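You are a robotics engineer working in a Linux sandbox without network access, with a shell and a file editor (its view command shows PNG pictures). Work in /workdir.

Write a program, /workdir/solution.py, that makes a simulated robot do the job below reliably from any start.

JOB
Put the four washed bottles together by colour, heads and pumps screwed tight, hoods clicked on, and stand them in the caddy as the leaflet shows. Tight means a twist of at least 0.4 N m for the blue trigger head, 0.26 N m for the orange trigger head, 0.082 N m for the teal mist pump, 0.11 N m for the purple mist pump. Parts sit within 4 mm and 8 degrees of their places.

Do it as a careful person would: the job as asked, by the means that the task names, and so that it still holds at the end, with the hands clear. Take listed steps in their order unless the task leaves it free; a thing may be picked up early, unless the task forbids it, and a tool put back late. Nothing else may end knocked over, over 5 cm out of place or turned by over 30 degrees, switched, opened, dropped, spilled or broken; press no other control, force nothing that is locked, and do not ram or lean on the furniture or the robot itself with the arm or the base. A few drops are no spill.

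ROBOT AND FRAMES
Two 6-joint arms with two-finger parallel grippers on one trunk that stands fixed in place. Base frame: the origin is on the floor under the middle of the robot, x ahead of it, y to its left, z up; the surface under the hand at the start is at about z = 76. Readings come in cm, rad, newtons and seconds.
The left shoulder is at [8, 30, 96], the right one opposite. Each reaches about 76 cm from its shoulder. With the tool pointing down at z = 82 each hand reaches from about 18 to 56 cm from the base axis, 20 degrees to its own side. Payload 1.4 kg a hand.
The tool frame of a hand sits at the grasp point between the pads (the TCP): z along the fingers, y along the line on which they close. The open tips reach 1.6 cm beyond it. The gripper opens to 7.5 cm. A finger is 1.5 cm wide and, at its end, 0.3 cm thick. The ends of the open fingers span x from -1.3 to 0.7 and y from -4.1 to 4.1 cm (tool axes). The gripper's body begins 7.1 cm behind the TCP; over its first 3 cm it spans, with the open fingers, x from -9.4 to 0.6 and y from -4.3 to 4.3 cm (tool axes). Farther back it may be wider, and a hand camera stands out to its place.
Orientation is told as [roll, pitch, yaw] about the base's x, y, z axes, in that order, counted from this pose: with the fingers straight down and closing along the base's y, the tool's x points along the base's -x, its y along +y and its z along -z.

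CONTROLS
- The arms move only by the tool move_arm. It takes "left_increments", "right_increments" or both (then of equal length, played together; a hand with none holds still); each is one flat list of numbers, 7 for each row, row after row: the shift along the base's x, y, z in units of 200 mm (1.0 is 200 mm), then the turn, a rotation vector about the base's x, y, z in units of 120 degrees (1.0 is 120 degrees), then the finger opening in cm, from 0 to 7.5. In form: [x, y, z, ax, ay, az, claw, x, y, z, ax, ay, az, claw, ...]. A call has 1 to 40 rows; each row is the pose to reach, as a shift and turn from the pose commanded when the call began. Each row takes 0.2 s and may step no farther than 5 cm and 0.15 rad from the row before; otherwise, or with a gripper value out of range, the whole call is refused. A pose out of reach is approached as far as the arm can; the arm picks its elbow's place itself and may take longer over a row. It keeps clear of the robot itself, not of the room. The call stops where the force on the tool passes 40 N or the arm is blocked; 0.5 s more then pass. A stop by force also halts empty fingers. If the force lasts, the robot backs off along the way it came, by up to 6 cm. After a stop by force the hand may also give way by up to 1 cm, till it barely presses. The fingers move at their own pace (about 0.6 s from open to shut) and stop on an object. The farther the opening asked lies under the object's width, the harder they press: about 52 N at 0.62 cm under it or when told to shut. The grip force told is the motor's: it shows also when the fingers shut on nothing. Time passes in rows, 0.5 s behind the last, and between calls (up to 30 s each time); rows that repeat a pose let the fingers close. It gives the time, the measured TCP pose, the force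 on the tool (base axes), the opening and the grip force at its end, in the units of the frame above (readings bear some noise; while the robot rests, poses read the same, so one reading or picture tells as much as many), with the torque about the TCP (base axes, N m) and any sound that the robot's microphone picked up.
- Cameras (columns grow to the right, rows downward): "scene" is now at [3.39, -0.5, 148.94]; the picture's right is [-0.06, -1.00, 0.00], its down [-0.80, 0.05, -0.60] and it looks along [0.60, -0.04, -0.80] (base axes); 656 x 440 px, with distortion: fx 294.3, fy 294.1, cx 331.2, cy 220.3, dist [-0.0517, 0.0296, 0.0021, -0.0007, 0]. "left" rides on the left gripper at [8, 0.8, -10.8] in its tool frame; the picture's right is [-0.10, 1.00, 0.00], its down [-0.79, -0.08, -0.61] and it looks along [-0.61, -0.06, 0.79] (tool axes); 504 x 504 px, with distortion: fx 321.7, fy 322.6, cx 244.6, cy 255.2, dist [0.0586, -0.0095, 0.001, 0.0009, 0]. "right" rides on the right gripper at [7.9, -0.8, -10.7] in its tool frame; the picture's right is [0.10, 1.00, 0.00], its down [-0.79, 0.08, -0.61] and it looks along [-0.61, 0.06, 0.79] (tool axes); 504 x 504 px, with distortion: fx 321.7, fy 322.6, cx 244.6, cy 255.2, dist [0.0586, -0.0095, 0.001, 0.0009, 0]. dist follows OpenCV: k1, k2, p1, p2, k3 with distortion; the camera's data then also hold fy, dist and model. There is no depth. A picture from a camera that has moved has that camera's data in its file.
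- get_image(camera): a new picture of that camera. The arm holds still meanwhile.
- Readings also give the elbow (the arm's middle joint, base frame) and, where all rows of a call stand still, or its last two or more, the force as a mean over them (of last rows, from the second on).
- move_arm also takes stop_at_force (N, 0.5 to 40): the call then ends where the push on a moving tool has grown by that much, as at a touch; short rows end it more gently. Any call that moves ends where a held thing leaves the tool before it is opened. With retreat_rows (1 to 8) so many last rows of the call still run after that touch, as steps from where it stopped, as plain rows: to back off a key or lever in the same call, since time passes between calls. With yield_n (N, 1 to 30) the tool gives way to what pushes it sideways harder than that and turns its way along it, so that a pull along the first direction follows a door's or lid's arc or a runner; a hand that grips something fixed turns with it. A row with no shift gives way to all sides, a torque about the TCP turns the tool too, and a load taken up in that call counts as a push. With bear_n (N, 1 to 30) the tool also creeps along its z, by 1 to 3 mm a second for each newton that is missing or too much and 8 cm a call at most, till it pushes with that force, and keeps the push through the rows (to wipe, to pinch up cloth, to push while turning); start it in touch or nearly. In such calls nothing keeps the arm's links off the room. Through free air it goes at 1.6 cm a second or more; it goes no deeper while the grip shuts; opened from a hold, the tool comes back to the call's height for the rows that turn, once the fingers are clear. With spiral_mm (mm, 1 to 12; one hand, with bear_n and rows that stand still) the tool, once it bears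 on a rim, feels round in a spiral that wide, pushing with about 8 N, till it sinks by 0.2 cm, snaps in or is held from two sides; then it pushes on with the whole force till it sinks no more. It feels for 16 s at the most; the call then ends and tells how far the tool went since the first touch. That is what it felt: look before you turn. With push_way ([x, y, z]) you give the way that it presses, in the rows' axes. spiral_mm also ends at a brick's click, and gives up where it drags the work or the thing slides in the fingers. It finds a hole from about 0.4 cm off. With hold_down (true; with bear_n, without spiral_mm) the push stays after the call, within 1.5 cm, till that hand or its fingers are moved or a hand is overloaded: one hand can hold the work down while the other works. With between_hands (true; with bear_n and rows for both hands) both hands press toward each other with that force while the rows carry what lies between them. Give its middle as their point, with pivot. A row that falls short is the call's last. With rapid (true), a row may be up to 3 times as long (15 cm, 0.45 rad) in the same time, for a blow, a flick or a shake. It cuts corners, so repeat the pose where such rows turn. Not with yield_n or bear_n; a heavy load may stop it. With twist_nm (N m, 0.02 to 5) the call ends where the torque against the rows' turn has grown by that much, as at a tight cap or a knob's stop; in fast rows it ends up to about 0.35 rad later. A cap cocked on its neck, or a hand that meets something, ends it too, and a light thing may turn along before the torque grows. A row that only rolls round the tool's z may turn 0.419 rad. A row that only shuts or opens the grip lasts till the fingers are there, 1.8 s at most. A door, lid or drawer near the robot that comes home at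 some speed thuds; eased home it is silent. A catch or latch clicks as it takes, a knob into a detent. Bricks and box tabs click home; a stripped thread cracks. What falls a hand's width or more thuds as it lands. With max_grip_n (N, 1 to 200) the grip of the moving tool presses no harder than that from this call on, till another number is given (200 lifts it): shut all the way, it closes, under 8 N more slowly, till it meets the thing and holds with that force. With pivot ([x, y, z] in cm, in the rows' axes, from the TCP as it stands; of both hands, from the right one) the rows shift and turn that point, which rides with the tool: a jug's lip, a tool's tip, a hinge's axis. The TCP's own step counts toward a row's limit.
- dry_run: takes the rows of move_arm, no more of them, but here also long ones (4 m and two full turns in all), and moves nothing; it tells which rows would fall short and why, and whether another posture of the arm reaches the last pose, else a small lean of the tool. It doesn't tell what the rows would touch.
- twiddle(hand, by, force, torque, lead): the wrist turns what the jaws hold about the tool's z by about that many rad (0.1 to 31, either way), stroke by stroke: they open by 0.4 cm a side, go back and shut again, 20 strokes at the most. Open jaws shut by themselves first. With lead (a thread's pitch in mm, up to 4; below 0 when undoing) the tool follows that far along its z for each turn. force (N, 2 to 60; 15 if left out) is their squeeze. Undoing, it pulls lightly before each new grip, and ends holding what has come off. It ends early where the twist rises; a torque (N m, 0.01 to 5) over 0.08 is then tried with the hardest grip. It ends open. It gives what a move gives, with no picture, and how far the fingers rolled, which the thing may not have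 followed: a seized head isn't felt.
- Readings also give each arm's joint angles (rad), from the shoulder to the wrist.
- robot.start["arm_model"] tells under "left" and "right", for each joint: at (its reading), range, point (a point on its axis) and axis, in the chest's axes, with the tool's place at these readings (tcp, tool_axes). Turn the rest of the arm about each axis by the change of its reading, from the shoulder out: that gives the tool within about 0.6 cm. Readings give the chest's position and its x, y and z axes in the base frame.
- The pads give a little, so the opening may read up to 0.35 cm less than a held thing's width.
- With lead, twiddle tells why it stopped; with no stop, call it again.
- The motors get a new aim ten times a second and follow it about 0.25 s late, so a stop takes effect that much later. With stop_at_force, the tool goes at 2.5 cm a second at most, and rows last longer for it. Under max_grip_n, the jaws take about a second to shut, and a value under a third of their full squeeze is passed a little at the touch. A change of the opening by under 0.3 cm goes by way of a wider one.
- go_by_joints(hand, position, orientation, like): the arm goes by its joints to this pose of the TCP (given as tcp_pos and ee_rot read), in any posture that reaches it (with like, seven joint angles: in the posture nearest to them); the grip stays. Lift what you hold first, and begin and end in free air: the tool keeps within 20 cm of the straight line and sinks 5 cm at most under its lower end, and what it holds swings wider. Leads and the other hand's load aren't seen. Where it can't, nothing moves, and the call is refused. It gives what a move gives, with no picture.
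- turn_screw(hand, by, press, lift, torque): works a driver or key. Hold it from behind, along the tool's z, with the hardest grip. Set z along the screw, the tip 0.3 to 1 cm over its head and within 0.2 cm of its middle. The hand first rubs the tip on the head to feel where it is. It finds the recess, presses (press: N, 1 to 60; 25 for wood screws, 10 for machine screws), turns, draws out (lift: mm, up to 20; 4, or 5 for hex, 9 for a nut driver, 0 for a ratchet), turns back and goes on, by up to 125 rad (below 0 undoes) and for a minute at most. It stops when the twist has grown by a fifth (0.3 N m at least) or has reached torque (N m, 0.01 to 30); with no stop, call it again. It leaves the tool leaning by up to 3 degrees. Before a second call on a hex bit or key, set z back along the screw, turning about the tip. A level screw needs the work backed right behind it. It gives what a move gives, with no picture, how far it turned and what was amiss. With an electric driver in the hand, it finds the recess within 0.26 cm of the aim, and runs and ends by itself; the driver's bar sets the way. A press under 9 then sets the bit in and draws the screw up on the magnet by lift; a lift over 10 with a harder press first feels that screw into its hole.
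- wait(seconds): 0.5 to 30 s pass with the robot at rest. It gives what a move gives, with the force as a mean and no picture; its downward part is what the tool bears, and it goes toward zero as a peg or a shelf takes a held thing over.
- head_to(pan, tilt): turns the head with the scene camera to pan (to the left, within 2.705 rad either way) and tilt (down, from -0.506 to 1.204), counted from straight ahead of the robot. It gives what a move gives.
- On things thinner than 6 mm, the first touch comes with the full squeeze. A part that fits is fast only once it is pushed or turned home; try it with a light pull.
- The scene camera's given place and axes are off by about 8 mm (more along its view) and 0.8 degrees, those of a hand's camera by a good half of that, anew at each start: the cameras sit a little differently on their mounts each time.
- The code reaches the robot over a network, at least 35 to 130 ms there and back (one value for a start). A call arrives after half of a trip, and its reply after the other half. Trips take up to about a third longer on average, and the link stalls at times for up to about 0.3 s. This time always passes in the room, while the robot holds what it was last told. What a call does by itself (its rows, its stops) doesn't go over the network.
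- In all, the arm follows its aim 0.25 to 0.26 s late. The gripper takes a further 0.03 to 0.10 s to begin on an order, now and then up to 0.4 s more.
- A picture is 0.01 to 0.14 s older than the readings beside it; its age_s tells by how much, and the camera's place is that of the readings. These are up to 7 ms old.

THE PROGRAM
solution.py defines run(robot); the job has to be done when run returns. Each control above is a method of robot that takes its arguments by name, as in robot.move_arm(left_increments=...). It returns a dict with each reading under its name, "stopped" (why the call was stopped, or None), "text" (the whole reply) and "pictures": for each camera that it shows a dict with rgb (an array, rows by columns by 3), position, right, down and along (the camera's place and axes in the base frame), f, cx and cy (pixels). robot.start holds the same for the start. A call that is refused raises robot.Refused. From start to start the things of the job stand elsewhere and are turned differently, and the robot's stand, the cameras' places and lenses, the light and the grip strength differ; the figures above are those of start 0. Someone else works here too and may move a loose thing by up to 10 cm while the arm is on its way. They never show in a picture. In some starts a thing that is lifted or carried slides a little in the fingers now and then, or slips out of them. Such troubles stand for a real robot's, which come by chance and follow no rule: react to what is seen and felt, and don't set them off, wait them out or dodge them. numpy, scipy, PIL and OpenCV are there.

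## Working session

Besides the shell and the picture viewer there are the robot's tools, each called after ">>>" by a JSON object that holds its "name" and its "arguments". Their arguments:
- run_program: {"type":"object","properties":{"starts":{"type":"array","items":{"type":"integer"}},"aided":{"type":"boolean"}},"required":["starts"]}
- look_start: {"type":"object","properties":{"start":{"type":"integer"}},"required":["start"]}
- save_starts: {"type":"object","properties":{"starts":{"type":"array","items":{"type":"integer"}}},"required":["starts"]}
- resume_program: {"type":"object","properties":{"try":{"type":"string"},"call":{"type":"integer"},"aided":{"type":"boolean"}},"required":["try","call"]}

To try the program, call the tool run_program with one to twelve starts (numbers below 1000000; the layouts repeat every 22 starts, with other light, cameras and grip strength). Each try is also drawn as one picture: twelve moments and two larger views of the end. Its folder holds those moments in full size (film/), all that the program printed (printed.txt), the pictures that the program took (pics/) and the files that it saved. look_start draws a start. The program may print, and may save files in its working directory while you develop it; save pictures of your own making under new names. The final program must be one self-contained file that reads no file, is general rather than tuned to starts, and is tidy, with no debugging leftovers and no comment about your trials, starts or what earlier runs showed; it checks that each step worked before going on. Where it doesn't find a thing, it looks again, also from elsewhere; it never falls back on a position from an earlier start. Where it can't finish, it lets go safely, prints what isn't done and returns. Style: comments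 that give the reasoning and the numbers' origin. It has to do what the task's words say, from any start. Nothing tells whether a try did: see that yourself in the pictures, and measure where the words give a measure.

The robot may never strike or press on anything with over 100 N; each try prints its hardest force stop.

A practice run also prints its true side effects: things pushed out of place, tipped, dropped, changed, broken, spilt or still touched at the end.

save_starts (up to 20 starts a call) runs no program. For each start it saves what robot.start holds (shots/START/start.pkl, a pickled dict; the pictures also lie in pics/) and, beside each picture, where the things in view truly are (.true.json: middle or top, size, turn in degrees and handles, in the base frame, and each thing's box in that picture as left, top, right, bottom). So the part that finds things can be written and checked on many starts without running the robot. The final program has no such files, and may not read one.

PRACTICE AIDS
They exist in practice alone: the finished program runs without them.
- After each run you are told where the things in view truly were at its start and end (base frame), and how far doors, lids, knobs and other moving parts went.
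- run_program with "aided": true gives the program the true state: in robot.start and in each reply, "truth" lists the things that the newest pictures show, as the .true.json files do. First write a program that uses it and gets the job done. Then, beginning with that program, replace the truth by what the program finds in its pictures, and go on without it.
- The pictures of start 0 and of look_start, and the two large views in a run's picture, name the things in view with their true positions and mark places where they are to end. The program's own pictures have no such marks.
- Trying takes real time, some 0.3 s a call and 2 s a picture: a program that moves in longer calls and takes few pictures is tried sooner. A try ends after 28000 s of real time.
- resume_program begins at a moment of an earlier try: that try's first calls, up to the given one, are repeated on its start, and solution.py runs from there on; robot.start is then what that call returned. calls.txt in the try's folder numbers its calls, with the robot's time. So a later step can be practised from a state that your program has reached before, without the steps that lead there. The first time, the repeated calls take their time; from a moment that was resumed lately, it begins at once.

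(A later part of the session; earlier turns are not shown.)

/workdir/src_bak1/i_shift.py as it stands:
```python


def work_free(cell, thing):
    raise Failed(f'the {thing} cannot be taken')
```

```bash
cd /workdir; cat src/g_track.py src/h_hands.py
```

```text
# ---------------------------------------------------------------------------------------------
# Keeping track of things that have been found
# ---------------------------------------------------------------------------------------------

def without_spin(thing, cover):
    """A round thing's turn about its own axis does not show, so a fit shall leave it alone."""
    keep = np.eye(6)
    if thing.round:
        keep[3:, 3:] -= 0.99 * np.outer(thing.pose[:3, 2], thing.pose[:3, 2])
    return keep @ cover @ keep.T


def resting(thing, shift, turn):
    """Covariance for a thing that may have moved along its support, but hardly off it."""
    if abs(thing.pose[2, 2]) > 0.995:
        return spread([shift, shift, 0.06], [0.4, 0.4, turn] if thing.kinds[0] == 'body' else [1, 1, turn])
    return spread([shift, shift, 0.15], [turn / 2, turn / 2, turn])


def level(thing):
    """What stands on mat, bench or the caddy's floor is truly upright and at that height."""
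    floor = CADDY_FLOOR if in_caddy(thing.pose) else ground(thing.middle)
    if thing.standing and thing.kinds[0] not in TUBE and abs(thing.pose[2, 3] - floor) < 0.6:
        thing.pose = pose([*thing.middle[:2], floor], swing(thing.pose[:3, 2], UP) @ thing.pose[:3, :3])


def in_view(cell, thing, view, least=30):
    return len(Trace(view, [(thing.shape, thing.pose)], thing.middle, in_the_way(cell, thing), 3).uv) > least


def refit(cell, thing, views, cover, tries=2, least=0.68):
    """Moves a thing's noted pose to where the views show it and returns that Fit, or None if they
    do not show it there."""
    parts, cover = [(thing.shape, thing.pose)], without_spin(thing, cover)
    fit = max((Fit(views, parts, thing.middle, cover, in_the_way(cell, thing), 3) for _ in range(tries)),
              key=lambda f: f.support)
    cell.note('fit', thing, views, fit)
    T = fit.move @ thing.pose
    if fit.count > 20 and fit.support > least and any(agreement(cell, view, thing, T) > 0.2 for view in views):
        thing.pose, thing.missing = T, False
        return fit


def agreement(cell, view, thing, T):
    """How much of its colour a view shows where a thing at pose T has it; 1 if too little of that is
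    in sight. At the right pose this is above 0.25, and nearly always above 0.5."""
    towards = at(inv(T), view.pose[:3, 3]) - thing.shape.centre
    points, white, _ = (table[np.argmax(SIDES @ towards)] for table in looks(thing.shape))
    points = carry(T, points[~white])
    seen = view.shows(points, in_the_way(cell, thing, 0.3))
    if seen.sum() < 8 or seen.mean() < 0.4:
        return 1.0
    return lookup(view.paint(thing.colour), view.project(points[seen])[0]).mean()


def check(cell, view):
    """Notes the things that a view shows to be gone from their places."""
    for thing in cell.things:
        if thing.pose is not None and not cell.holder(thing) and agreement(cell, view, thing, thing.pose) < 0.2:
            thing.missing = True
            cell.note('text', thing, 'MISSING')
    return view


def look(cell, arm):
    return check(cell, cell.hand_view(arm))


def see_resting(cell, arm, thing, *views):
    """Finds a thing that should rest about where it is noted; failing that, looks wider and wider.
    One view tells little about some turns, which a wide search would so leave to chance."""
    level(thing)
    if any(in_view(cell, thing, view) for view in views):
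        doubt = arm.doubt(arm.q, thing.middle)
        for shift, turn, tries, least in ((0.15, 1.5, 1, 0.85), (0.3, 4, 2, 0.76), (0.7, 10, 4, 0.66)):
            if refit(cell, thing, views, resting(thing, shift, turn) + doubt, tries, least):
                thing.inspected = least > 0.7
                return
        thing.missing = True
    if thing.missing:
        raise Failed(f'the {thing} is not where it was')


def slack(arm, slide, swivel):
    """Covariance of a held thing. Flat pads fix it sideways, but it can slide along them, swivel
    between them, and roll a little about its own axis."""
    axes, thing = np.kron(np.eye(2), arm.pose[:3, :3]), arm.held
    axes[:3, 3:] = np.cross(arm.pose[:3, :3].T, thing.middle - arm.pose[:3, 3]).T
    cover = axes @ spread([slide, 0.05, slide], [0.7, swivel, 0.7]) @ axes.T
    cover[3:, 3:] += np.outer(thing.pose[:3, 2], thing.pose[:3, 2]) * (0.6 * swivel * DEG) ** 2
    return cover


SLIPS = ((0.1, 1.5, 1, 0.86), (0.25, 5, 2, 0.78), (0.6, 14, 5, 0.68))  # slide, swivel, tries, least support


def see_held(cell, arm, view):
    for slide, swivel, tries, least in SLIPS if in_view(cell, arm.held, view) else ():
        if refit(cell, arm.held, [view], slack(arm, slide, swivel), tries, least):
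            arm.grip = inv(arm.pose) @ arm.held.pose
            return True
    return False


def fit_base(cell, view, base, reach=1.0):
    """Fits what a held thing is to go on or in: a bottle, or else the caddy. None if too little shows."""
    shape, T = (base.shape, base.pose) if base else (CADDY, HOME)
    blockers = [blocker for blocker in in_the_way(cell, base) if blocker[0] is not shape]
    fit = Fit([view], [(shape, T)], at(T, shape.high * UP), spread(0.2 * reach, 0.3 * reach), blockers, 3)
    cell.note('text', f'base n{fit.count} sup{fit.support:.2f}', fit.step)
    return fit if fit.count > 60 and fit.support > 0.7 else None


def sight(cell, arm, base, goal=None):
    """Finds exactly how a held thing stands to its base (see fit_base). One camera tells little
    along its line of sight, and a hand's own often does not show the base at all, so the other
    hand looks too. Given the tool's goal it goes where it sees well and is out of the way, else it
    looks from where it is. Each view is tied to the base, so that the arms' errors cancel."""
    thing, other = arm.held, cell.other(arm)
    views = [look(cell, arm)]
    see_held(cell, arm, views[0])
    if not other.parked:
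        views.append(look(cell, other))
    views = [view for view in views if (in_view(cell, base, view, 70) if base else fit_base(cell, view, None))]
    if goal is not None and not other.held:
        low = carry(thing.pose, thing.shape.skin(1.2))
        points = np.vstack([low, low[low[:, 2] < low[:, 2].min() + 5] * [1, 1, 0] + (low[:, 2].min() - 2) * UP])
        beside = [part for T in (arm.pose, goal, backed(goal, BACK)) for part in arm.shapes(arm.posture(T), FULL_OPEN)]
        for _ in range(2 - len(views)):
            views += filter(None, [look_at(cell, [other], points, 23, views, [thing, base], beside)])
    if base:
        see_resting(cell, other if len(views) > 1 else arm, base, *views)
    tied = [(view, fit) for view in views for fit in [fit_base(cell, view, base)] if fit]
    for view, fit in tied:
        view.pose = inv(fit.move) @ view.pose
    pivot, views = thing.middle, [view for view, _ in tied]
    doubt = 1.5 * arm.doubt(arm.q, pivot) + spread(0.08, 0.3)
    for slide, swivel, tries, least in SLIPS if views else ():
        fit = refit(cell, thing, views, slack(arm, slide, swivel) + doubt, tries + 1, least - 0.06)
        if fit:
            # Part of the difference is the arm's error, the rest lies in the grip.
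            seen, cover = thing.pose, np.linalg.inv(fit.weight + fit.prior) + slack(arm, slide, swivel) + spread(0.1, 1)
            arm.learn(arm.q, seen @ inv(arm.grip), np.linalg.inv(cover), pivot)
            arm.grip = inv(arm.tool(arm.q)) @ seen
            arm.locate()
            return True
    return False


def inspect(cell, thing):
    """What lies is seen from close by and from two sides before a grasp is chosen for it; a hood
    from both its ends."""
    if thing.standing or thing.inspected:
        return
    views, hood = [], thing.kinds == ('hood',)
    for way in (1, -1):
        points, side = carry(thing.pose, thing.shape.skin(1.5)), hood * way * thing.pose[:3, 2]
        views += filter(None, [look_at(cell, cell.arms.values(), points, 19, views, [thing], side=side)])
    if views and not refit(cell, thing, views, spread(0.35, 5), 3):
        thing.missing = True
        raise Failed(f'the {thing} is not where it was')
    if hood:
        set_right_way_round(cell, thing, views)
    thing.inspected = True


def find_missing(cell):
    """Looks for what is gone from its place: from the head, then round where it was, then elsewhere."""
    lost = [thing for thing in cell.things if thing.missing]
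    if not lost:
        return
    hints = [thing.middle for thing in lost if thing.pose is not None]
    for thing in lost:
        thing.pose = None
    cell.wary = True
    try:
        park(cell, *cell.arms.values())
        views = [check(cell, cell.scene_view())]
        for x, y, _ in hints[:2]:
            views += filter(None, [look_at(cell, cell.arms.values(), area((x - 9, x + 9), (y - 9, y + 9)), 27, views)])
    finally:
        cell.wary = False
    survey(cell, [thing for thing in cell.things if thing.missing], views)


# ---------------------------------------------------------------------------------------------
# Taking a thing and setting it down. A picture before each touch and after each grasp puts the
# thing's pose right as that hand sees it, so that what is left of the arm's error cancels.
# ---------------------------------------------------------------------------------------------

def creep(cell, arm, T, force=20):
    """A straight move among things. Joint friction alone reads as up to 15 N."""
    stopped = cell.line(arm, T, stop_at_force=force)
    if stopped:
        raise Failed(f'the {arm.hand} hand met something: {stopped}')


def touch_down(cell, arm, force):
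    """Sinks till the hand presses down with that force."""
    cell.move(arm, [[0] * 6] * 4, bear_n=force, push_way=[0, 0, -1])


def approach(cell, arm, thing, where, opening):
    """Brings the hand to BACK short of the pose that where() gives. It looks from farther off
    first, in case someone has moved the thing to where the hand is going."""
    park(cell, cell.other(arm))
    hovers = arm.posture(np.array([shifted(backed(where(), back), rise * UP)
                                   for back, rise in ((10, 4), (12, 1), (7, 5), (9, 0), (4, 4), (BACK, 0))]))
    gap = [clearance(arm, hovers, jaws, surroundings(cell, arm), arm.load) for jaws in (opening, arm.opening)]
    if np.min(gap, 0).max() < 0.8 and not arm.held:
        cell.jaws(arm, opening)
        gap.pop()
    travel(cell, arm, hovers[np.argmax(np.where(leeway(hovers) > 0.04, np.min(gap, 0).clip(max=0.8), -9))])
    if not arm.held:
        cell.jaws(arm, opening)
    see_resting(cell, arm, thing, look(cell, arm))
    travel(cell, arm, arm.posture(backed(where(), BACK)))
    arm.refuge, view = arm.pose, look(cell, arm)
    see_resting(cell, arm, thing, view)
    if arm.held:
        see_held(cell, arm, view)


def come_in(cell, arm, T):
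    """The joints' friction is the same all along a straight way, so the hand settles on the way in."""
    cell.line(arm, backed(T, BACK - 1))
    cell.line(arm, backed(T, 2.4))
    cell.settle(arm, backed(T, 2.4))
    creep(cell, arm, T)
    cell.settle(arm, T, 0.12)


def grasp(cell, thing, pick):
    arm = pick.arm
    cell.note('pick', thing, pick)
    approach(cell, arm, thing, lambda: thing.pose @ pick.tool, pick.opening)
    T = thing.pose @ pick.tool
    if room(arm, T[None], np.array([pick.opening]), np.array([pick.width]), 0, cell.scenery(thing))[0] < 0:
        raise Failed(f'the {thing} lies otherwise than it seemed')
    arm.pick = pick
    come_in(cell, arm, T)
    # Shutting centres the thing between the pads.
    grip = inv(arm.pose) @ thing.pose
    cell.jaws(arm, 0)
    thing.stationed = False
    if not max(SHUT, pick.width - 0.45) < arm.opening < pick.width + 0.25:
        thing.missing = True
        raise Failed(f'the fingers missed the {thing}')
    arm.held, arm.grip, arm.refuge = thing, pose((grip - inv(pick.tool))[:3, 3] * [1, 0, 1]) @ inv(pick.tool), None
    arm.locate()


def take(cell, thing, pick):
    grasp(cell, thing, pick)
    creep(cell, pick.arm, shifted(pick.arm.pose, pick.lift * UP), 25)
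    see_held(cell, pick.arm, look(cell, pick.arm))


def let_go(cell, arm):
    thing, arm.held = arm.held, None
    arm.refuge = backed(arm.pose, BACK)
    cell.jaws(arm, arm.pick.opening)
    arm.pick = None
    cell.line(arm, backed(arm.pose, BACK), partly=True)
    see_resting(cell, arm, thing, look(cell, arm))


def bring(cell, arm, goal, drop, base=None, exactly=False):
    """Takes what is held to drop over the goal, which may be a place on another thing, the base.
    Returns the tool's pose for the goal itself."""
    goal, thing = inv(base.pose) @ goal if base else goal, arm.held
    foot = thing.shape.low[2] * UP  # the point that goes in first

    def place():
        return (base.pose if base else HOME) @ goal
    park(cell, cell.other(arm))
    travel(cell, arm, arm.posture(shifted(place() @ inv(arm.grip), (drop + 0.8) * UP)))
    arm.refuge = arm.pose
    for _ in range(3):
        if exactly:
            seen = sight(cell, arm, base, place() @ inv(arm.grip))
        else:
            view = look(cell, arm)
            seen = see_held(cell, arm, view) or not base
            if base:
                see_resting(cell, arm, base, view)
        if not seen:
            raise Failed(f'the {thing} does not show in the fingers')
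        error = at(place(), foot) - at(thing.pose, foot)
        cell.settle(arm, shifted(place() @ inv(arm.grip), drop * UP), 0.08 if exactly else 0.12, at(arm.grip, foot))
        if norm(error[:2]) < 1 and angle(place()[:3, 2], thing.pose[:3, 2]) < 3 * DEG:
            break
    return place() @ inv(arm.grip)


def put_down(cell, arm, goal):
    T = bring(cell, arm, goal, 3)
    creep(cell, arm, shifted(T, 0.6 * UP))
    cell.settle(arm, shifted(T, 0.5 * UP), 0.15)
    creep(cell, arm, shifted(T, 0.1 * UP))
    touch_down(cell, arm, 3)
    let_go(cell, arm)


def unload(cell, arm):
    """Lets go of something that is held in an unknown way, low over a clear part of the mat."""
    x, y, around, tilt = RNG.uniform([-11, -30, 0, 0], [9, 32, 2 * np.pi, 0.6], (1500, 4)).T
    T = pose(np.c_[x, y, 0 * x + MAT_TOP + 3.5]) @ spin(2, around) @ spin(1, tilt) @ TOOL_DOWN
    free = gaps(T[:, :3, 3], cell.scenery(), 10, False)
    T = T[np.argmax(free + 30 * np.minimum(reachable(arm, T, np.zeros(len(T)), 14), 0.15))]
    park(cell, cell.other(arm))
    cell.line(arm, shifted(arm.pose, 6 * UP), partly=True, stop_at_force=12)
    travel(cell, arm, arm.posture(shifted(T, 14 * UP)))
    cell.line(arm, T, stop_at_force=8)
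    if arm.held:
        arm.held.missing = True
    arm.held, arm.pick, arm.snagged = None, None, False
    cell.jaws(arm, 4)
    cell.line(arm, shifted(T, 14 * UP), stop_at_force=20)


def set_aside(cell, arm, goal=None):
    """Sets down what is held: where it serves the goal, else where it rests well, else anyhow."""
    def choices():
        onward = stopovers(cell, arm.held, goal)
        yield onward
        yield stopovers(cell, arm.held, onward if goal else None)
        yield stopovers(cell, arm.held)
        T, _ = on_mat(cell, arm.held, 4000, RNG.uniform([40, -180], [140, 180], (500, 2)))
        yield Goal(T, 3, -12 * abs(T[:, 2, 2]), stopover=True)
    place = next((p for p in (find_place(cell, arm, c) for c in choices()) if p is not None), None)
    if place is None:
        return unload(cell, arm)
    put_down(cell, arm, place)


def advance(cell, thing, goal):
    """The Pick that takes a thing right to the goal. If there is none yet, it moves the thing on by
    one stage and returns None."""
    if cell.holder(thing):
        return set_aside(cell, cell.holder(thing), goal)
    inspect(cell, thing)
    pick, direct = find_route(cell, thing, goal)
    if direct:
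        return pick
    if not pick:
        return work_free(cell, thing)
    take(cell, thing, pick)
    put_down(cell, pick.arm, pick.goal)


def fetch(cell, thing, goal):
    """Gets a thing into a hand that can set it at the goal. Returns that arm and the pose to use."""
    for _ in range(16):
        arm = cell.holder(thing)
        place = find_place(cell, arm, goal) if arm else None
        if place is not None:
            return arm, place
        pick = advance(cell, thing, goal)
        if pick:
            take(cell, thing, pick)
    raise Failed(f'no grasp takes the {thing} where it has to go')


def stand(cell, bottle, station):
    put_down(cell, *fetch(cell, bottle, Goal(turned(station), 3)))
    bottle.stationed = True


def restation(cell, bottle):
    """Stands a bottle that cannot be worked on where it is at the best station elsewhere."""
    poses, _, stays = stations(cell, bottle)
    stand(cell, bottle, poses[min(stays, len(poses) - 1)])


def fetch_for(cell, part, bottle, height, drop, **needs):
    """Like fetch, for a part that goes on a bottle at that height. The bottle is first stood at
    the station that serves this best."""
    def over(poses, merits, count):
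        return Goal(turned(poses @ pose(height * UP), count), drop, np.repeat(merits, count), **needs)
    for _ in range(20):
        poses, merits, stays = stations(cell, bottle)
        arm = cell.holder(part)
        place = find_place(cell, arm, over(poses[:1], 0, 48)) if arm and stays else None
        if place is not None:
            return arm, place
        if cell.holder(bottle) or (arm and not stays):
            stand(cell, bottle, poses[np.argmax(merits - 0.08 * norm(poses[:, :3, 3] - part.middle, axis=1))])
            continue
        pick = advance(cell, part, over(poses, merits, 24))
        if pick:
            best = norm(poses[:, :2, 3] - pick.goal[:2, 3], axis=1).argmin()
            take(cell, part, pick) if stays and best == 0 else stand(cell, bottle, poses[best])
    raise Failed(f'no grasp takes the {part} to its bottle')
```

```bash
cd /workdir; cat src/i_shift.py
```

```text
# ---------------------------------------------------------------------------------------------
# Getting a thing out from under a rack or out of a corner. If the fingers can get hold of it, a
# random tree finds a way out for both. If not, it is pushed toward where they can, with the shut
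# fingertips or with the tube of a held pump or head, which reaches much farther in. A push is
# foreseen only roughly, so the robot looks and plans anew after each.
# ---------------------------------------------------------------------------------------------

class Field:
    """The distance from some shapes on a grid, for quick tests of very many poses."""

    STEP, REACH = 0.2, 1.8

    def __init__(self, shapes, low, high, floor):
        x, y, z = axes = [np.arange(a, b, self.STEP) for a, b in zip(low, high)]
        self.shapes, self.scale = shapes, pose(self.STEP / 2 - np.array(low))[:3] / self.STEP
        self.values = np.full((len(x), len(y), len(z)), self.REACH, np.float16)
        for along, sheet in zip(x, self.values) if floor else ():
            sheet[:] = np.minimum(z - ground(box([along], y, [0]), 0.2)[:, None], self.REACH)
        for solid, T in ((solid, T) for shape, T in shapes for solid in shape.solids):
            i, j, k = (slice(*np.searchsorted(axis, (c.min() - self.REACH, c.max() + self.REACH)))
                       for axis, c in zip(axes, carry(T, solid.corners).T))
            points = carry(inv(T), box([0], y[j], z[k]))
            for along, sheet in zip(x[i], self.values[i, j, k]):
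                sheet[:] = np.minimum(sheet, solid.gap(points + along * T[0, :3]).reshape(sheet.shape))

    def at(self, T, points, slide=0.0, opening=0.0):
        """The distance of each of a body's points, for each of its poses T. See probes for the rest."""
        rows = self.scale @ T
        rows = np.float32(np.concatenate([rows, rows[..., 1:2] * np.reshape(opening, (-1, 1, 1))], 2))
        columns = np.float32(np.c_[points, np.ones(len(points)), np.zeros(len(points)) + slide].T)
        index = 0
        for axis, size in enumerate(self.values.shape):
            index = index * size + (rows[:, axis] @ columns).clip(0, size - 1).astype(np.int32)
        return np.float32(self.values.ravel()[index])

    def hand(self, arm, T, opening, least, backs=(0,), load=None):
        """The clearance of a hand and its load at tool poses T and backed off from them. Once it
        is under least, it is not worked out further."""
        points, slide, margin = probes(arm.hand)
        if load:
            more = carry(load[1], load[0].skin(0.4))
            points, slide, margin = np.r_[more, points], np.r_[0 * more, slide], np.r_[0 * more[:, 0], margin]
        found, opening = np.full(len(T), 9.0), np.zeros(len(T)) + opening
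        for part, back in [*itertools.product((np.s_[::31], np.s_[::6]), backs), (np.s_[:], backs[0])]:
            for i in batches(np.flatnonzero(found > least), 1000, len(T)):
                values = self.at(backed(T[i], back), points[part], slide[part, 1], opening[i])
                found[i] = np.minimum(found[i], (values - margin[part]).min(1))
        return found

    def arm(self, arm, T, opening, least, backs=(0,), load=None):
        """The same for the whole arm, and below zero out of its reach."""
        found, opening = self.hand(arm, T, opening, least, backs, load), np.zeros(len(T)) + opening
        for back in {backs[0], backs[-1]}:
            for i in batches(np.flatnonzero(found > least), 5000, len(T)):
                q = arm.posture(backed(T[i], back))
                found[i] = np.minimum(found[i], np.where(leeway(q) > 0.07, limb_clearance(arm, q, opening[i], self.shapes), -1))
        return found

    def contact(self, frame, T, points):
        """With this field at frame and a body at poses T: the depth and place of the body's deepest
        point, and the level way out there, which is short on a surface that faces up or down."""
        values = self.at(inv(frame) @ T, points)
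        place = at(T, points[values.argmin(1)])
        around = self.at(inv(frame) @ pose(place), 0.3 * np.array([[1, 0, 0], [0, 1, 0], [-1, 0, 0], [0, -1, 0]]))
        return -values.min(1), place, (around[:, :2] - around[:, 2:]) / 0.6

    @cached_property
    def shelter(self):
        """A like field of how far a point has to go sideways till it is free to rise."""
        field, covered = copy.copy(self), np.zeros(self.values.shape[:2], bool)
        field.values = np.zeros_like(self.values)
        for k in reversed(range(self.values.shape[2])):
            covered |= (self.values[..., k] < 0.9) & (k * self.STEP > 2.5)  # the mat itself covers nothing
            field.values[..., k] = cv2.distanceTransform(np.uint8(covered), cv2.DIST_L2, 3) * self.STEP
        return field


WAY_IN = (0, 1.5, 3, BACK)


def find_way_out(field, thing, picks, margin):
    """One of an arm's picks, and tool poses that take it with the thing out into the open; or None."""
    arm, skin, shelter = picks[0].arm, thing.shape.skin(0.5), field.shelter
    grips, widths = inv(np.array([p.tool for p in picks])), np.array([p.width for p in picks])

    def rooms(T, k):
        return np.c_[field.arm(arm, T, widths[k], 0), field.at(T @ grips[k], skin).min(1)]

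    def passes(A, B, k):
        """Which straight moves keep the margin, or at least gain on what they start with."""
        steps, good, before = step_between(A, B, A[:, :3, 3]), np.ones(len(A), bool), rooms(A, k)
        lengths = norm(steps[:, :3], axis=1) + 10 * norm(steps[:, 3:], axis=1)
        for part in np.linspace(1, 0, int(lengths.max() / 0.6) + 2)[:-1]:
            i = np.flatnonzero(good)
            need = np.minimum(margin, before[i] + 0.1 * (part * lengths[i, None] - 1))
            good[i] = (rooms(nudged(A[i], part * steps[i], A[i, :3, 3]), k[i]) >= need).all(1)
        return good

    def still_in(T, k):
        depths = np.c_[shelter.at(T @ grips[k], skin), shelter.at(T, probes(arm.hand)[0][::4])]
        return depths.max(1) + 8 * depths.mean(1) + np.maximum(0.9 - rooms(T, k), 0).sum(1)

    T, k, parent = thing.pose @ inv(grips), np.arange(len(picks)), np.full(len(picks), -1)
    handicap = 0.5 * (picks[0].merit - np.array([p.merit for p in picks]))
    costs = still_in(T, k) + handicap
    for _ in range(70):
        # A node that was tried grows dearer, so that the tree also spreads out of dead ends.
        i = np.argsort(costs + RNG.exponential(1, len(costs)))[:40]
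        costs[i] += 1
        i = np.repeat(i, 12)
        turns = RNG.normal(size=(len(i), 3)) * RNG.choice([[0, 0, 0], [0, 0, 0], [0, 0, 0.25], [0.12] * 3], len(i))
        shifts = unit(RNG.normal(size=(len(i), 3)) * [1, 1, 0.7]) * RNG.uniform(1, 3.5, (len(i), 1))
        new = nudged(T[i], np.c_[shifts, turns], T[i, :3, 3])
        good = passes(T[i], new, k[i])
        i, new = i[good], new[good]
        left = still_in(new, k[i])
        T, k, parent, costs = np.r_[T, new], np.r_[k, k[i]], np.r_[parent, i], np.r_[costs, left + handicap[k[i]]]
        if (left == 0).any():
            break
    else:
        return None
    trail = [len(T) - len(new) + np.argmin(handicap[k[i]] + 99 * (left > 0))]
    while parent[trail[0]] >= 0:
        trail.insert(0, parent[trail[0]])
    # Shortcuts: from each pose on to the last one that it reaches straight.
    way, n = [], 0
    while n < len(trail) - 1:
        later = trail[n + 1:]
        n += 1 + np.flatnonzero(passes(T[[trail[n]] * len(later)], T[later], k[later])).max(initial=0)
        way.append(T[trail[n]])
    return picks[k[trail[0]]], way


def draw_out(cell, thing, pick, way):
    arm, planned = pick.arm, thing.pose @ pick.tool
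    grasp(cell, thing, pick)
    # The way is one past the furniture, so it shifts with the hand but does not turn with it.
    trail = [arm.pose]
    for T in way:
        stopped = cell.line(arm, pose(T[:3, 3] - planned[:3, 3] + trail[0][:3, 3],
                                      T[:3, :3] @ planned[:3, :3].T @ trail[0][:3, :3]), 0.25, stop_at_force=20)
        if stopped:
            for back in reversed(trail):
                cell.line(arm, back, 0.25, stop_at_force=25)
            let_go(cell, arm)
            raise Failed(f'the {thing} is caught on something')
        trail.append(arm.pose)
    see_held(cell, arm, look(cell, arm))


class Outlook:
    """For poses of a thing on the mat: how far it has to slide and turn, round all that is in its
    way, till it lies open to a grasp. Where a hand can take hold of it, the rest counts half."""

    STEPS, HALF = np.array([0.7, 0.7, 10 * DEG]), 26  # such a turn moves its ends about a step far

    def __init__(self, field, thing, arms):
        self.thing, span, skin = copy.copy(thing), range(-self.HALF, self.HALF + 1), footprint(thing)
        x, y, yaw = (box(span, span, range(36)) * self.STEPS).T
        T = nudged(thing.pose, np.c_[x, y, np.zeros((len(x), 3)), yaw], thing.middle)
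        free = np.concatenate([field.at(part, skin).min(1) > 0.12 for part in np.array_split(T, 80)])
        free &= at(T, thing.shape.centre)[:, 0] > BENCH_X[0] + 7
        grasps = Grasps(thing.shape, thing.pose, 8000)
        grasps.keep((above_bench(thing.pose @ grasps.tool, grasps.opening) > 0.3) & (grasps.opening - grasps.width > 0.8))
        grasps.keep(np.argsort(-grasps.merit - RNG.uniform(0, 4, len(grasps.tool)))[:500])
        grasps.keep(grasps.fits('left', thing.shape, slice(None)) > 0.25)
        i = RNG.permutation(np.flatnonzero(free))[:7000]
        k = RNG.integers(len(grasps.tool), size=len(i) * 12)
        tools = np.repeat(T[i], 12, 0) @ grasps.tool[k]
        i = i[sum(field.arm(arm, tools, grasps.opening[k], 0.35, WAY_IN) > 0.35 for arm in arms).reshape(-1, 12).any(1)]
        self.toll, far = np.where(free, 0, 12.0).reshape(len(span), -1, 36), np.full(len(T), 99.0)
        far[i[field.shelter.at(T[i], skin).max(1) == 0]] = 0
        far = self.flood(far)
        far[i] /= 2
        self.far = self.flood(far).reshape(self.toll.shape)

    def flood(self, far):
        far, before = far.reshape(self.toll.shape), None
        steps = self.STEPS[0] * norm(np.mgrid[-1:2, -1:2, -1:2], axis=0)
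        while not np.array_equal(far, before):
            before = far
            far = np.minimum(far, ndimage.grey_erosion(far + self.toll, structure=-steps, mode='wrap'))
        return far.ravel()

    def __call__(self, T):
        shift, turn = at(T, self.thing.shape.centre) - self.thing.middle, T @ inv(self.thing.pose)
        cells = np.stack([shift[..., 0], shift[..., 1], np.arctan2(turn[..., 1, 0], turn[..., 0, 0])], -1) / self.STEPS
        return ndimage.map_coordinates(self.far, np.moveaxis(cells + [self.HALF, self.HALF, 0], -1, 0), order=1, mode='grid-wrap')


def footprint(thing):
    """Points of a thing along its outline as seen from above, raised just clear of what it lies on."""
    points = carry(thing.pose, thing.shape.skin(0.2))
    points = points[np.argsort(points[:, 2])] + (0.45 - np.min(points[:, 2] - ground(points))) * UP
    cells, lowest = np.unique(points[:, :2] // 0.3 @ [1, 1j], return_index=True)
    return carry(inv(thing.pose), points[lowest[~np.isin(cells + np.c_[[1, -1, 1j, -1j]], cells).all(0)]])


def give_way(shape, T, depth, place, normal, stroke, friction):
    """Poses of a thing on the mat after a contact has moved it out by depth. It slides as if it
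    rested on a ring of 2.5 cm; the contact sticks to the stroke as far as friction allows."""
    radius, middle, normal = 2.5, at(T, shape.centre), unit(normal)
    lever, along = (place - middle)[:, 1::-1] * [-1, 1] / radius, normal[:, ::-1] * [-1, 1]
    sticking = stroke - lever * (np.sum(lever * stroke, 1) / (1 + np.sum(lever ** 2, 1)))[:, None]
    slant = np.sum(sticking * along, 1) / np.maximum(np.sum(sticking * normal, 1), 1e-3)
    force = normal + along * np.clip(slant, -friction, friction)[:, None]
    moment = np.sum(lever * force, 1)
    size = np.clip(depth, 0, 0.5) / np.maximum(1 + moment * np.sum(lever * normal, 1), 0.5)
    return nudged(T, size[:, None] * np.c_[force, np.zeros((len(T), 3)), moment / radius], middle)


class Pusher:
    """Level strokes at a thing by one arm, with its fingertips or the tube that it holds."""

    BACKS, LENGTHS = WAY_IN + (7, 9), np.arange(1, 10)

    def __init__(self, field, arm, thing):
        self.field, self.arm, self.thing = field, arm, thing
        self.own = Field([(thing.shape, HOME)], thing.shape.low - 2, thing.shape.high + 2, False)
        self.opening, self.tip = arm.opening * bool(arm.held), pushing_tip(arm)
        points, slide, _ = probes(arm.hand)
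        self.points = (points + self.opening * slide)[points[:, 2] > -4][::4]
        if arm.held:
            self.points = np.r_[self.points, np.linspace(self.tip, arm.grip[:3, 3], 45)]
        self.tools, self.merits = self.find_poses()

    def find_poses(self, count=15000):
        """Tool poses with the tip low round the thing, to which the hand can come in, and their
        merits. Tight places are found by varying the poses that fit near by."""
        arm, spot = self.arm, self.thing.middle
        tips = spot + RNG.normal(0, 6, (count, 3))
        tips[:, 2] = ground(tips) + RNG.uniform(0.45, 2.8, count)
        around, tilt, roll = RNG.uniform(0, [2 * np.pi, 65 * DEG, 2 * np.pi], (count, 3)).T
        T = pose(tips) @ spin(2, around) @ spin(1, tilt) @ spin(2, roll) @ TOOL_DOWN
        for _ in range(5):
            tips = T[:, :3, 3] - ground(T[:, :3, 3])[:, None] * UP
            T, tips = T[tips[:, 2] < 2.8] @ pose(-self.tip), tips[tips[:, 2] < 2.8]
            gap = self.field.arm(arm, T, self.opening, 0.3, self.BACKS, arm.load)
            merits = comfort(arm, T, leeway(arm.posture(T)), gap - 0.2)
            best = np.argsort(-merits - 99 * (gap > 0.3))[:np.sum(gap > 0.3)]
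            # One for each small cell and side that the hand comes from.
            best = best[np.unique(np.c_[tips[best] // [0.8, 0.8, 0.8], T[best, :2, 2] > 0], axis=0, return_index=True)[1]]
            found, T = (T[best], merits[best]), T[best] @ pose(self.tip)
            if len(T):
                near = np.argsort(norm(T[:, :3, 3] - spot, axis=1) * RNG.random(len(T)))
                again = T[near[np.arange(count) % min(len(T), 2000)]]
                T = np.r_[T, nudged(again, RNG.normal(size=(count, 6)) * [0.8, 0.8, 0.4, 0.12, 0.12, 0.2], again[:, :3, 3])]
        return found

    def foresee(self, start, tools, ways):
        """Where strokes from tools along ways leave the thing after each of LENGTHS, and whether it
        has jammed by then or the pusher would ride up on it."""
        shape, skin = self.thing.shape, footprint(self.thing)
        T, stuck, found = np.tile(start, (len(tools), 1, 1)), np.zeros(len(tools), bool), []
        least = min(self.field.at(start[None], skin).min() - 0.1, -0.03)
        for far in np.arange(0.25, self.LENGTHS[-1] + 0.1, 0.25):
            hand = shifted(tools, far * ways + 0.3 * UP)  # a touch counts only if the hand may be a little high
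            for _ in range(2):
                depth, place, normal = self.own.contact(T, hand, self.points)
                T = give_way(shape, T, depth + 0.15, place, -normal, ways[:, :2], 0.5)
                deep, spot, out = self.field.contact(HOME, T, skin)
                T = give_way(shape, T, deep + 0.1, spot, out, ways[:, :2], 0)
            stuck = (stuck | (self.own.contact(T, hand, self.points)[0] > 0.15) | (depth > 0) & (norm(normal, axis=1) < 0.5)
                     | (self.field.at(T, skin).min(1) < least))
            found += [(T, stuck)] * (far in self.LENGTHS)
        return [np.stack(column, 1) for column in zip(*found)]

    def strokes(self, start, outlook, count):
        """The best pushes on the thing at pose start: how far it then still has to go, what they
        cost in risk, and the arguments of push()."""
        arm, own, local = self.arm, self.own, inv(start) @ self.tools
        i = np.flatnonzero(own.at(local, self.points).min(1) < 1.3)
        i = i[own.hand(arm, local[i], self.opening, 0.35, WAY_IN, arm.load) > 0.35]
        i = i[RNG.integers(len(i), size=4 * count)] if len(i) else i
        ways = at(spin(2, RNG.uniform(0, 2 * np.pi, len(i))), [1, 0, 0])
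        meets = own.at(inv(start) @ shifted(self.tools[i], 1.2 * ways + 0.3 * UP), self.points).min(1) < 0.2
        i, ways = i[meets][:count], ways[meets][:count]
        if not len(i):
            return []
        gap = np.full((len(i), len(self.LENGTHS) + 1), 0.8)
        for n, far in enumerate(self.LENGTHS):
            k, gap[:, n + 1] = gap[:, n] > 0.3, gap[:, n]
            ends = shifted(self.tools[i[k]], far * ways[k])
            gap[k, n + 1] = np.minimum(gap[k, n], self.field.arm(arm, ends, self.opening, 0.3, load=arm.load))
        risks = np.where(gap[:, 1:] > 0.3, 3 + 0.1 * self.LENGTHS - 0.3 * self.merits[i, None] - gap[:, 1:], 99).clip(0.5)
        outcomes, stuck = self.foresee(start, self.tools[i], ways)
        k = np.argsort((outlook(outcomes) + 99 * stuck + risks).min(1))[:50]
        # Of these, those are best that also work from a little aside.
        shaken = nudged(np.repeat(self.tools[i[k]], 6, 0), RNG.normal(size=(6 * len(k), 6)) * [0.25, 0.25, 0.1, 0, 0, 0], UP)
        others, jams = self.foresee(start, shaken, np.repeat(ways[k], 6, 0))
        left = outlook(others).reshape(len(k), 6, -1).mean(1)
        risks = risks[k] + 99 * stuck[k] + 6 * jams.reshape(len(k), 6, -1).mean(1)
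        return [(left[j, n], risks[j, n], (arm, self.tools[i[k[j]]], self.LENGTHS[n] * ways[k[j]], outcomes[k[j], n]))
                for j, n in enumerate((left + risks).argmin(1)) if risks[j, n] < 99]


def pushing_tip(arm):
    return at(arm.grip, arm.held.shape.low[2] * UP) if arm.held else FINGERTIP * UP


def find_push(cell, field, thing, arms):
    """The arguments of a push that brings a thing well on its way, or of the first of several that
    do. None if no push helps."""
    outlook, pushers = Outlook(field, thing, cell.arms.values()), [Pusher(field, arm, thing) for arm in arms]
    now = outlook(thing.pose[None])[0]
    queue, seen, count, best = [(now, 0, 0, thing.pose, None)], set(), itertools.count(1), (np.inf, None)
    for tried in range(40):
        if not queue or best[0] < now + 0.1 * tried:
            break
        _, _, spent, start, first = heapq.heappop(queue)
        for left, risk, move in (s for pusher in pushers for s in pusher.strokes(start, outlook, 300 if first else 900)):
            key = tuple(carry(move[3], np.array([-3 * UP, 3 * UP]))[:, :2].ravel() // 1)
            if left < now - 1:
                best = min(best, (left + spent + risk, first or move), key=lambda b: b[0])
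            if key not in seen:
                seen.add(key)
                heapq.heappush(queue, (left + spent + risk, next(count), spent + risk, move[3], first or move))
    cell.note('text', 'OUTLOOK', now, best[0], tried)
    return best[1]


def push(cell, thing, arm, T, stroke, outcome):
    cell.note('text', 'PUSH', thing, arm.hand, at(T, pushing_tip(arm)), T[:3, 2], stroke, outcome[:3, 3], outcome[:3, 2])
    tip, opening = at(T, pushing_tip(arm)), arm.opening * bool(arm.held)

    def way_out(start):
        return clearance(arm, arm.posture(np.array([backed(start, back) for back in WAY_IN])), opening,
                         cell.scenery(thing), arm.load).min()
    thing.pushes += 1
    approach(cell, arm, thing, lambda: T, opening)
    T = shifted(T, tip - at(T, pushing_tip(arm)))
    if way_out(T) < 0 or thing.shape.gap(thing.pose, tip[None])[0] < 0.1:
        raise Failed(f'the {thing} lies otherwise than it seemed')
    come_in(cell, arm, T)
    thing.pose, thing.missing, thing.inspected = outcome, True, False
    cell.line(arm, shifted(T, stroke), stop_at_force=12)
    # Back along the stroke it might take the thing along again, so it goes only as far as it must.
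    clear = next((A for A in blend(arm.pose, T, np.linspace(0.1, 1, 7)) if way_out(A) > 0.3), T)
    cell.line(arm, clear, stop_at_force=20)
    arm.refuge = backed(clear, BACK)
    retreat(cell, arm)
    view = cell.hand_view(arm)
    if arm.held:
        see_held(cell, arm, view)
    refit(cell, thing, [view], resting(thing, 0.8, 10), 6, 0.86)
    find_missing(cell)
    if thing.missing:
        raise Failed(f'the {thing} is lost')


def field_round(cell, thing):
    x, y, _ = thing.middle
    return Field(cell.scenery(thing), (x - 32, y - 32, BENCH_TOP - 0.5), (x + 32, y + 32, 104), True)


def find_draw(cell, field, thing, arms, least):
    """The arguments of draw_out() with a grasp that has that much room, or None."""
    choices = []
    for arm in arms:
        picks = []
        for _ in range(4):
            grasps = Grasps(thing.shape, thing.pose, 40000)
            grasps.keep(field.arm(arm, thing.pose @ grasps.tool, grasps.opening, least, WAY_IN) > least)
            picks += find_picks(arm, thing.shape, thing.pose, 0, standing_by(cell, arm, thing), grasps, 20)[:4]
        choices += [sorted(picks, key=lambda p: -p.merit)] * bool(picks)
    for margin, picks in itertools.product((0.6, 2 * least), sorted(choices, key=lambda picks: -picks[0].merit)):
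        found = find_way_out(field, thing, picks, margin)
        if found:
            return found


def work_free(cell, thing):
    """One move toward freeing a thing that no grasp can lift straight up."""
    if (lift_needed(cell, thing, thing.pose) or 0) > 3:
        raise Failed(f'no grasp reaches the {thing}')
    field = field_round(cell, thing)
    found = find_draw(cell, field, thing, cell.free_arms(), 0.12)
    if found:
        return draw_out(cell, thing, *found)
    found = find_push(cell, field, thing, cell.free_arms())
    if not found:
        raise Failed(f'neither a grasp nor a push frees the {thing}')
    push(cell, thing, *found)


def prod(cell, arm):
    """Before a held pump or head goes into its bottle, its tube serves to push out what lies stuck
    of the next colour. Returns whether it has made a push."""
    colour = dict(itertools.pairwise(CLOSURE)).get(arm.held.colour)
    for thing in cell.things:
        if thing.colour != colour or thing.missing or thing.standing or thing.pushes > 12:
            continue
        lift = lift_needed(cell, thing, thing.pose)
        if lift and any(find_picks(a, thing.shape, thing.pose, lift, standing_by(cell, a, thing),
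                                   Grasps(thing.shape, thing.pose, 20000), 1) for a in cell.arms.values()):
            continue
        field = field_round(cell, thing)
        if not find_draw(cell, field, thing, cell.arms.values(), 0.25):
            inspect(cell, thing)
            found = find_push(cell, field, thing, [arm])
            if found:
                push(cell, thing, *found)
                return True
    return False
```

```bash
cd /workdir; cat src/j_screw.py
```

```text
# ---------------------------------------------------------------------------------------------
# Screwing. A bottle on the mat just spins along, and beside the upper hand there is no room for
# a second one down there. So one stroke on the mat starts the thread, and the rest is done in
# the air, with the other hand round the bottle.
# ---------------------------------------------------------------------------------------------

TIGHT = {'blue': 0.4, 'orange': 0.26, 'teal': 0.082, 'purple': 0.11}  # N m, from the job
AIR_STROKE = 2.4


def on_neck(closure, bottle):
    """Whether a collar rests on a bottle's neck or on its lip, with the tube inside."""
    T = inv(bottle.pose) @ closure.pose
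    return bottle.standing and norm(T[:2, 3]) < 0.8 and -0.8 < T[2, 3] - LOOSE[closure.kinds[0]] < 1.2 and T[2, 2] > 0.93


def seated(closure, bottle):
    """A collar that is caught on the lip stands 0.75 to 0.85 cm higher than one that is over the neck."""
    return (inv(bottle.pose) @ closure.pose)[2, 3] < LOOSE[closure.kinds[0]] + 0.42


def seat(cell, arm, bottle):
    """Lowers a held collar over the neck, in which the tube already is. It has some 1.5 mm of play;
    if it lands on the lip, it hops round in a ring. Sliding would only rock the light bottle."""
    closure = arm.held
    for hop in np.vstack([0 * UP, ring(0.2, 0, sides=3), -ring(0.2, 0, sides=3), ring(0.38, 0, sides=8)]):
        upright = swing(closure.pose[:3, 2], bottle.pose[:3, 2]) @ closure.pose[:3, :3]
        T = pose(at(bottle.pose, LOOSE[closure.kinds[0]] * UP) + hop, upright) @ inv(arm.grip)
        cell.settle(arm, shifted(T, 1.15 * UP), 0.08, arm.grip[:3, 3])
        creep(cell, arm, shifted(T, 0.3 * UP))
        touch_down(cell, arm, 4)
        cell.note('text', 'SEAT', hop, (inv(bottle.pose) @ closure.pose)[:3, 3])
        if seated(closure, bottle):
            return
        cell.line(arm, shifted(arm.pose, 0.5 * UP))
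    raise Failed(f'the {closure} does not go over its neck')


def insert(cell, closure, bottle):
    """Feeds a pump's or head's tube into the neck till the collar rests on it."""
    kind, (_, neck, lip) = closure.kinds[0], BODIES[bottle.colour]
    drop = lip + 0.6 + TUBE[kind] - LOOSE[kind]  # the tube's tip 0.6 over the lip
    arm, goal = fetch_for(cell, closure, bottle, LOOSE[kind], drop, twisting=2)
    if prod(cell, arm):
        return
    goal = inv(bottle.pose) @ goal
    bring(cell, arm, bottle.pose @ goal, drop, bottle, exactly=True)
    for height in (drop - 2.5, 1.4):
        creep(cell, arm, shifted(bottle.pose @ goal @ inv(arm.grip), height * UP))
        sight(cell, arm, bottle)
        axis = inv(bottle.pose) @ closure.pose
        if norm(at(axis, (lip - axis[2, 3]) * UP)[:2]) > neck:
            raise Failed(f'the tube of the {closure} missed the neck')
    seat(cell, arm, bottle)


def turn(cell, arm, by, speed=1.0, **options):
    """Turns what is held clockwise about its own axis."""
    angles = np.linspace(0, by, int(abs(by) / 0.05) + 2)[1:]
    return cell.follow(arm, arm.posture(arm.held.pose @ spin(2, -angles) @ inv(arm.grip)), speed, **options)


def turning_room(arm, thing, tool, obstacles):
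    """How far back and how far on an arm can turn a standing thing with that grasp."""
    found = []
    for way in (-1, 1):
        q = arm.posture(thing.pose @ spin(2, -way * np.arange(1, 44) * 0.1) @ tool)
        free = (leeway(q) > 0.1) & (clearance(arm, q, 3.0, obstacles) > 0.4)
        found.append(0.1 * np.argmin(np.r_[free, False]))
    return found


def twisting_pick(cell, thing, bottle):
    """A grasp from straight above that can turn a pump or head through the longest stroke, or None."""
    # The collar sinks as it is screwed on, so the fingertips keep that much farther off the shoulder.
    others = cell.scenery(thing, bottle)
    obstacles, found = others + [(bottle.shape, shifted(bottle.pose, 0.6 * UP))] * (thing is not bottle), []
    for arm in cell.free_arms():
        grasps = Grasps(thing.shape, thing.pose, 3000, Goal(thing.pose, 3, from_above=True))
        grasps.keep(grasps.twists)
        for pick in find_picks(arm, thing.shape, thing.pose, 3, obstacles, grasps)[:12]:
            back, on = turning_room(arm, thing, pick.tool, others)
            found.append((pick.merit + 3 * min(back + on, MAT_STROKE) + 0.3 * on, pick))
    return max(found, key=lambda f: f[0], default=(0, None))[1]


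def start_thread(cell, closure, bottle):
    """Turns a pump or head that sits on its neck till the bottle hangs from it."""
    arm, kind, obstacles = cell.holder(closure), closure.kinds[0], cell.scenery(closure, bottle)
    if arm and not (arm.pick.twists and sum(turning_room(arm, closure, inv(arm.grip), obstacles)) > 2.8):
        if not seated(closure, bottle):
            seat(cell, arm, bottle)
        return let_go(cell, arm)
    if not arm:
        pick = twisting_pick(cell, closure, bottle)
        if not pick:  # the bottle has to move first, and for that the closure comes off again
            pick = find_transfer(cell, closure, TUBE[kind] + 1, stopovers(cell, closure))
            if not pick:
                raise Failed(f'no hand reaches the {closure}')
            bottle.stationed = False
            return take(cell, closure, pick)
        grasp(cell, closure, pick)
        arm = pick.arm
    park(cell, cell.other(arm))
    see_held(cell, arm, look(cell, arm))
    for force in (10, 14, 18):
        arm.refuge = shifted(arm.pose, (TUBE[kind] + 1.5) * UP)
        if not seated(closure, bottle):
            seat(cell, arm, bottle)
        back, on = turning_room(arm, closure, inv(arm.grip), obstacles)
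        back = min(back, max(MAT_STROKE - on, 0))
        arm.refuge = None
        turn(cell, arm, -back)
        touch_down(cell, arm, 5)
        turn(cell, arm, min(back + on, MAT_STROKE), bear_n=force, push_way=[0, 0, -1])
        down, standing = arm.pose, closure.pose @ pose(-LOOSE[kind] * UP)
        creep(cell, arm, shifted(down, 3 * UP))
        view, supports = cell.hand_view(arm), []
        see_held(cell, arm, view)
        for bottle.pose in (closure.pose @ pose(-STARTED[kind] * UP), standing):
            level(bottle)
            cover = without_spin(bottle, spread(0.15, 0.7))
            supports.append(Fit([view], [(bottle.shape, bottle.pose)], bottle.middle, cover, in_the_way(cell, bottle), 3).support)
        cell.note('text', 'hanging, standing', supports)
        if supports[0] > max(supports[1], 0.7):
            bottle.kinds += (kind,)
            cell.things.remove(closure)
            arm.held, arm.grip = bottle, arm.grip @ pose(-STARTED[kind] * UP)
            return arm.locate()
        arm.refuge = shifted(down, (TUBE[kind] + 1.5) * UP)
        see_resting(cell, arm, bottle, view)
    raise Failed(f'the thread of the {closure} does not take')


def find_meeting(cell, arm):
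    """A pose in the air for the held bottle, at the start of a stroke, and a Pick for the other
    hand, such that both hands have room all through the stroke. That hand comes a little from
    below, which it can when the bottle's bottom is swung toward it and away from the robot."""
    other, shape, count = cell.other(arm), arm.held.shape, 20000
    places = RNG.uniform([28, -15, 86], [48, 15, 98], (count, 3))
    tilts = RNG.normal([-30 * SIDE[arm.hand], -15, 0], [12, 10, 0], (count, 3)) * DEG
    T = unrolled(arm, arm.base @ pose(places, rot(tilts)), arm.grip)
    sweep = spin(2, np.linspace(AIR_STROKE, -AIR_STROKE, 7) / 2) @ inv(arm.grip)
    ease = leeway(arm.posture(T[:, None] @ sweep[::2])).min(1)
    T, ease = T[np.argsort(-ease)[:count // 2]], -np.sort(-ease)[:count // 2]
    grasps = Grasps(shape, pose(99 * UP), 30000, handles=['body'])
    height, lean = grasps.tool[:, 2, 3], np.arccos(-grasps.tool[:, 2, 2])
    grasps.keep((height > 2.2) & (height < (3.3 if shape.round else 4.5)) & (lean > (95 if shape.round else 80) * DEG)
                & (grasps.merit > grasps.merit.max() - 0.2))
    i, k = RNG.integers(len(T), size=60000), RNG.integers(len(grasps.tool), size=60000)
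    tools = T[i] @ grasps.tool[k]
    ease = np.minimum(ease[i], np.minimum(*(leeway(other.posture(backed(tools, back))) for back in (0, 7))))
    obstacles, best = cell.scenery(), (0.8, None)
    for j in np.argsort(-2 * np.minimum(ease, 0.35) - T[i, 2, 2] - RNG.uniform(0, 0.1, len(i)))[:300]:
        holding = other.posture(np.array([backed(tools[j], back) for back in (0, 3.5, 7)]))
        turning = arm.posture(T[i[j]] @ sweep)
        gap = min(clearance(other, holding, FULL_OPEN, obstacles + arm.shapes(turning[0])).min(),
                  clearance(arm, turning, arm.opening, obstacles + other.shapes(holding[0], FULL_OPEN)).min(),
                  gaps(carry(T[i[j]], shape.skin(0.7)), obstacles, 2).min())
        best = (gap, j) if ease[j] > 0.1 and gap > best[0] else best
        if best[0] > 1.7:
            break
    if best[1] is None:
        raise Failed('no room for both hands at the bottle')
    pick = Pick(other, grasps, k[best[1]], 0, 0)
    pick.tool, pick.opening = spin(2, -AIR_STROKE / 2) @ pick.tool, FULL_OPEN
    return T[i[best[1]]] @ spin(2, AIR_STROKE / 2), pick


def tighten(cell, bottle):
    """Screws a started pump or head home while the other hand holds the bottle."""
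    arm = cell.holder(bottle)
    if not (arm and arm.pick.twists):
        pick = twisting_pick(cell, bottle, bottle) if bottle.standing and not arm else None
        if not pick:
            return restation(cell, bottle)
        take(cell, bottle, pick)
        arm = pick.arm
    other = cell.other(arm)
    start, pick = find_meeting(cell, arm)
    park(cell, other)
    cell.jaws(other, FULL_OPEN)
    travel(cell, arm, arm.posture(start @ inv(arm.grip)))
    see_held(cell, arm, cell.hand_view(arm))
    travel(cell, other, other.posture(backed(bottle.pose @ pick.tool, 6.5)))
    start, view = arm.pose, cell.hand_view(other)
    doubt = spread(0.2, 1) + other.doubt(other.q, bottle.middle) + arm.doubt(arm.q, bottle.middle)
    if not refit(cell, bottle, [view], 2 * doubt, 4):
        raise Failed(f'the {other.hand} hand does not see the {bottle}')
    other.pick, other.refuge = pick, other.pose
    come_in(cell, other, bottle.pose @ pick.tool)
    screw_home(cell, arm, start, pick.width)
    bottle.tight = True
    arm.grip = arm.grip @ pose((STARTED[bottle.kinds[1]] - SEAT[bottle.kinds[1]]) * UP)
    retreat(cell, other)
    park(cell, other)


def screw_home(cell, arm, start, width):
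    """The twist rises over the thread's last 30 degrees and then meets a hard stop. It is read to
    some 0.1 N m, so the aim lies well above what the job asks. The holding hand grips only so hard
    that it slips at a little more (at 0.47 times force times width), which spares the thread."""
    other = cell.other(arm)
    aim = 1.5 * TIGHT[arm.held.colour] + 0.2
    for _ in range(8):
        cell.jaws(other, 0, (aim + 0.25) / (0.47 * width / 100))
        if abs(other.opening - width + 0.1) > 0.4:
            raise Failed(f'the {other.hand} hand missed the {arm.held}')
        done, careful, reached = 0.0, 0, 0
        while done < AIR_STROKE - 0.1:
            before = arm.pose
            if careful:
                stopped = turn(cell, arm, 0.05)
            else:
                stopped = turn(cell, arm, AIR_STROKE - done, 0.7, twist_nm=0.22)
            done += max(norm(rotvec(arm.pose[:3, :3] @ before[:3, :3].T)), 0.04)
            twist = (arm.torque - other.torque) @ arm.held.pose[:3, 2] / 2
            cell.note('text', f'twist {twist:.2f} done {done:.2f}')
            careful = 3 if stopped or twist > 0.2 else max(careful - 1, 0)
            reached = reached + 1 if twist > aim else 0
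            if reached == 2:
                return
        cell.jaws(other, FULL_OPEN)
        turn(cell, arm, -norm(rotvec(arm.pose[:3, :3] @ start[:3, :3].T)))
        cell.settle(arm, start, 0.15, at(arm.grip, 3 * UP))
    raise Failed(f'the {arm.held} does not come tight')
```

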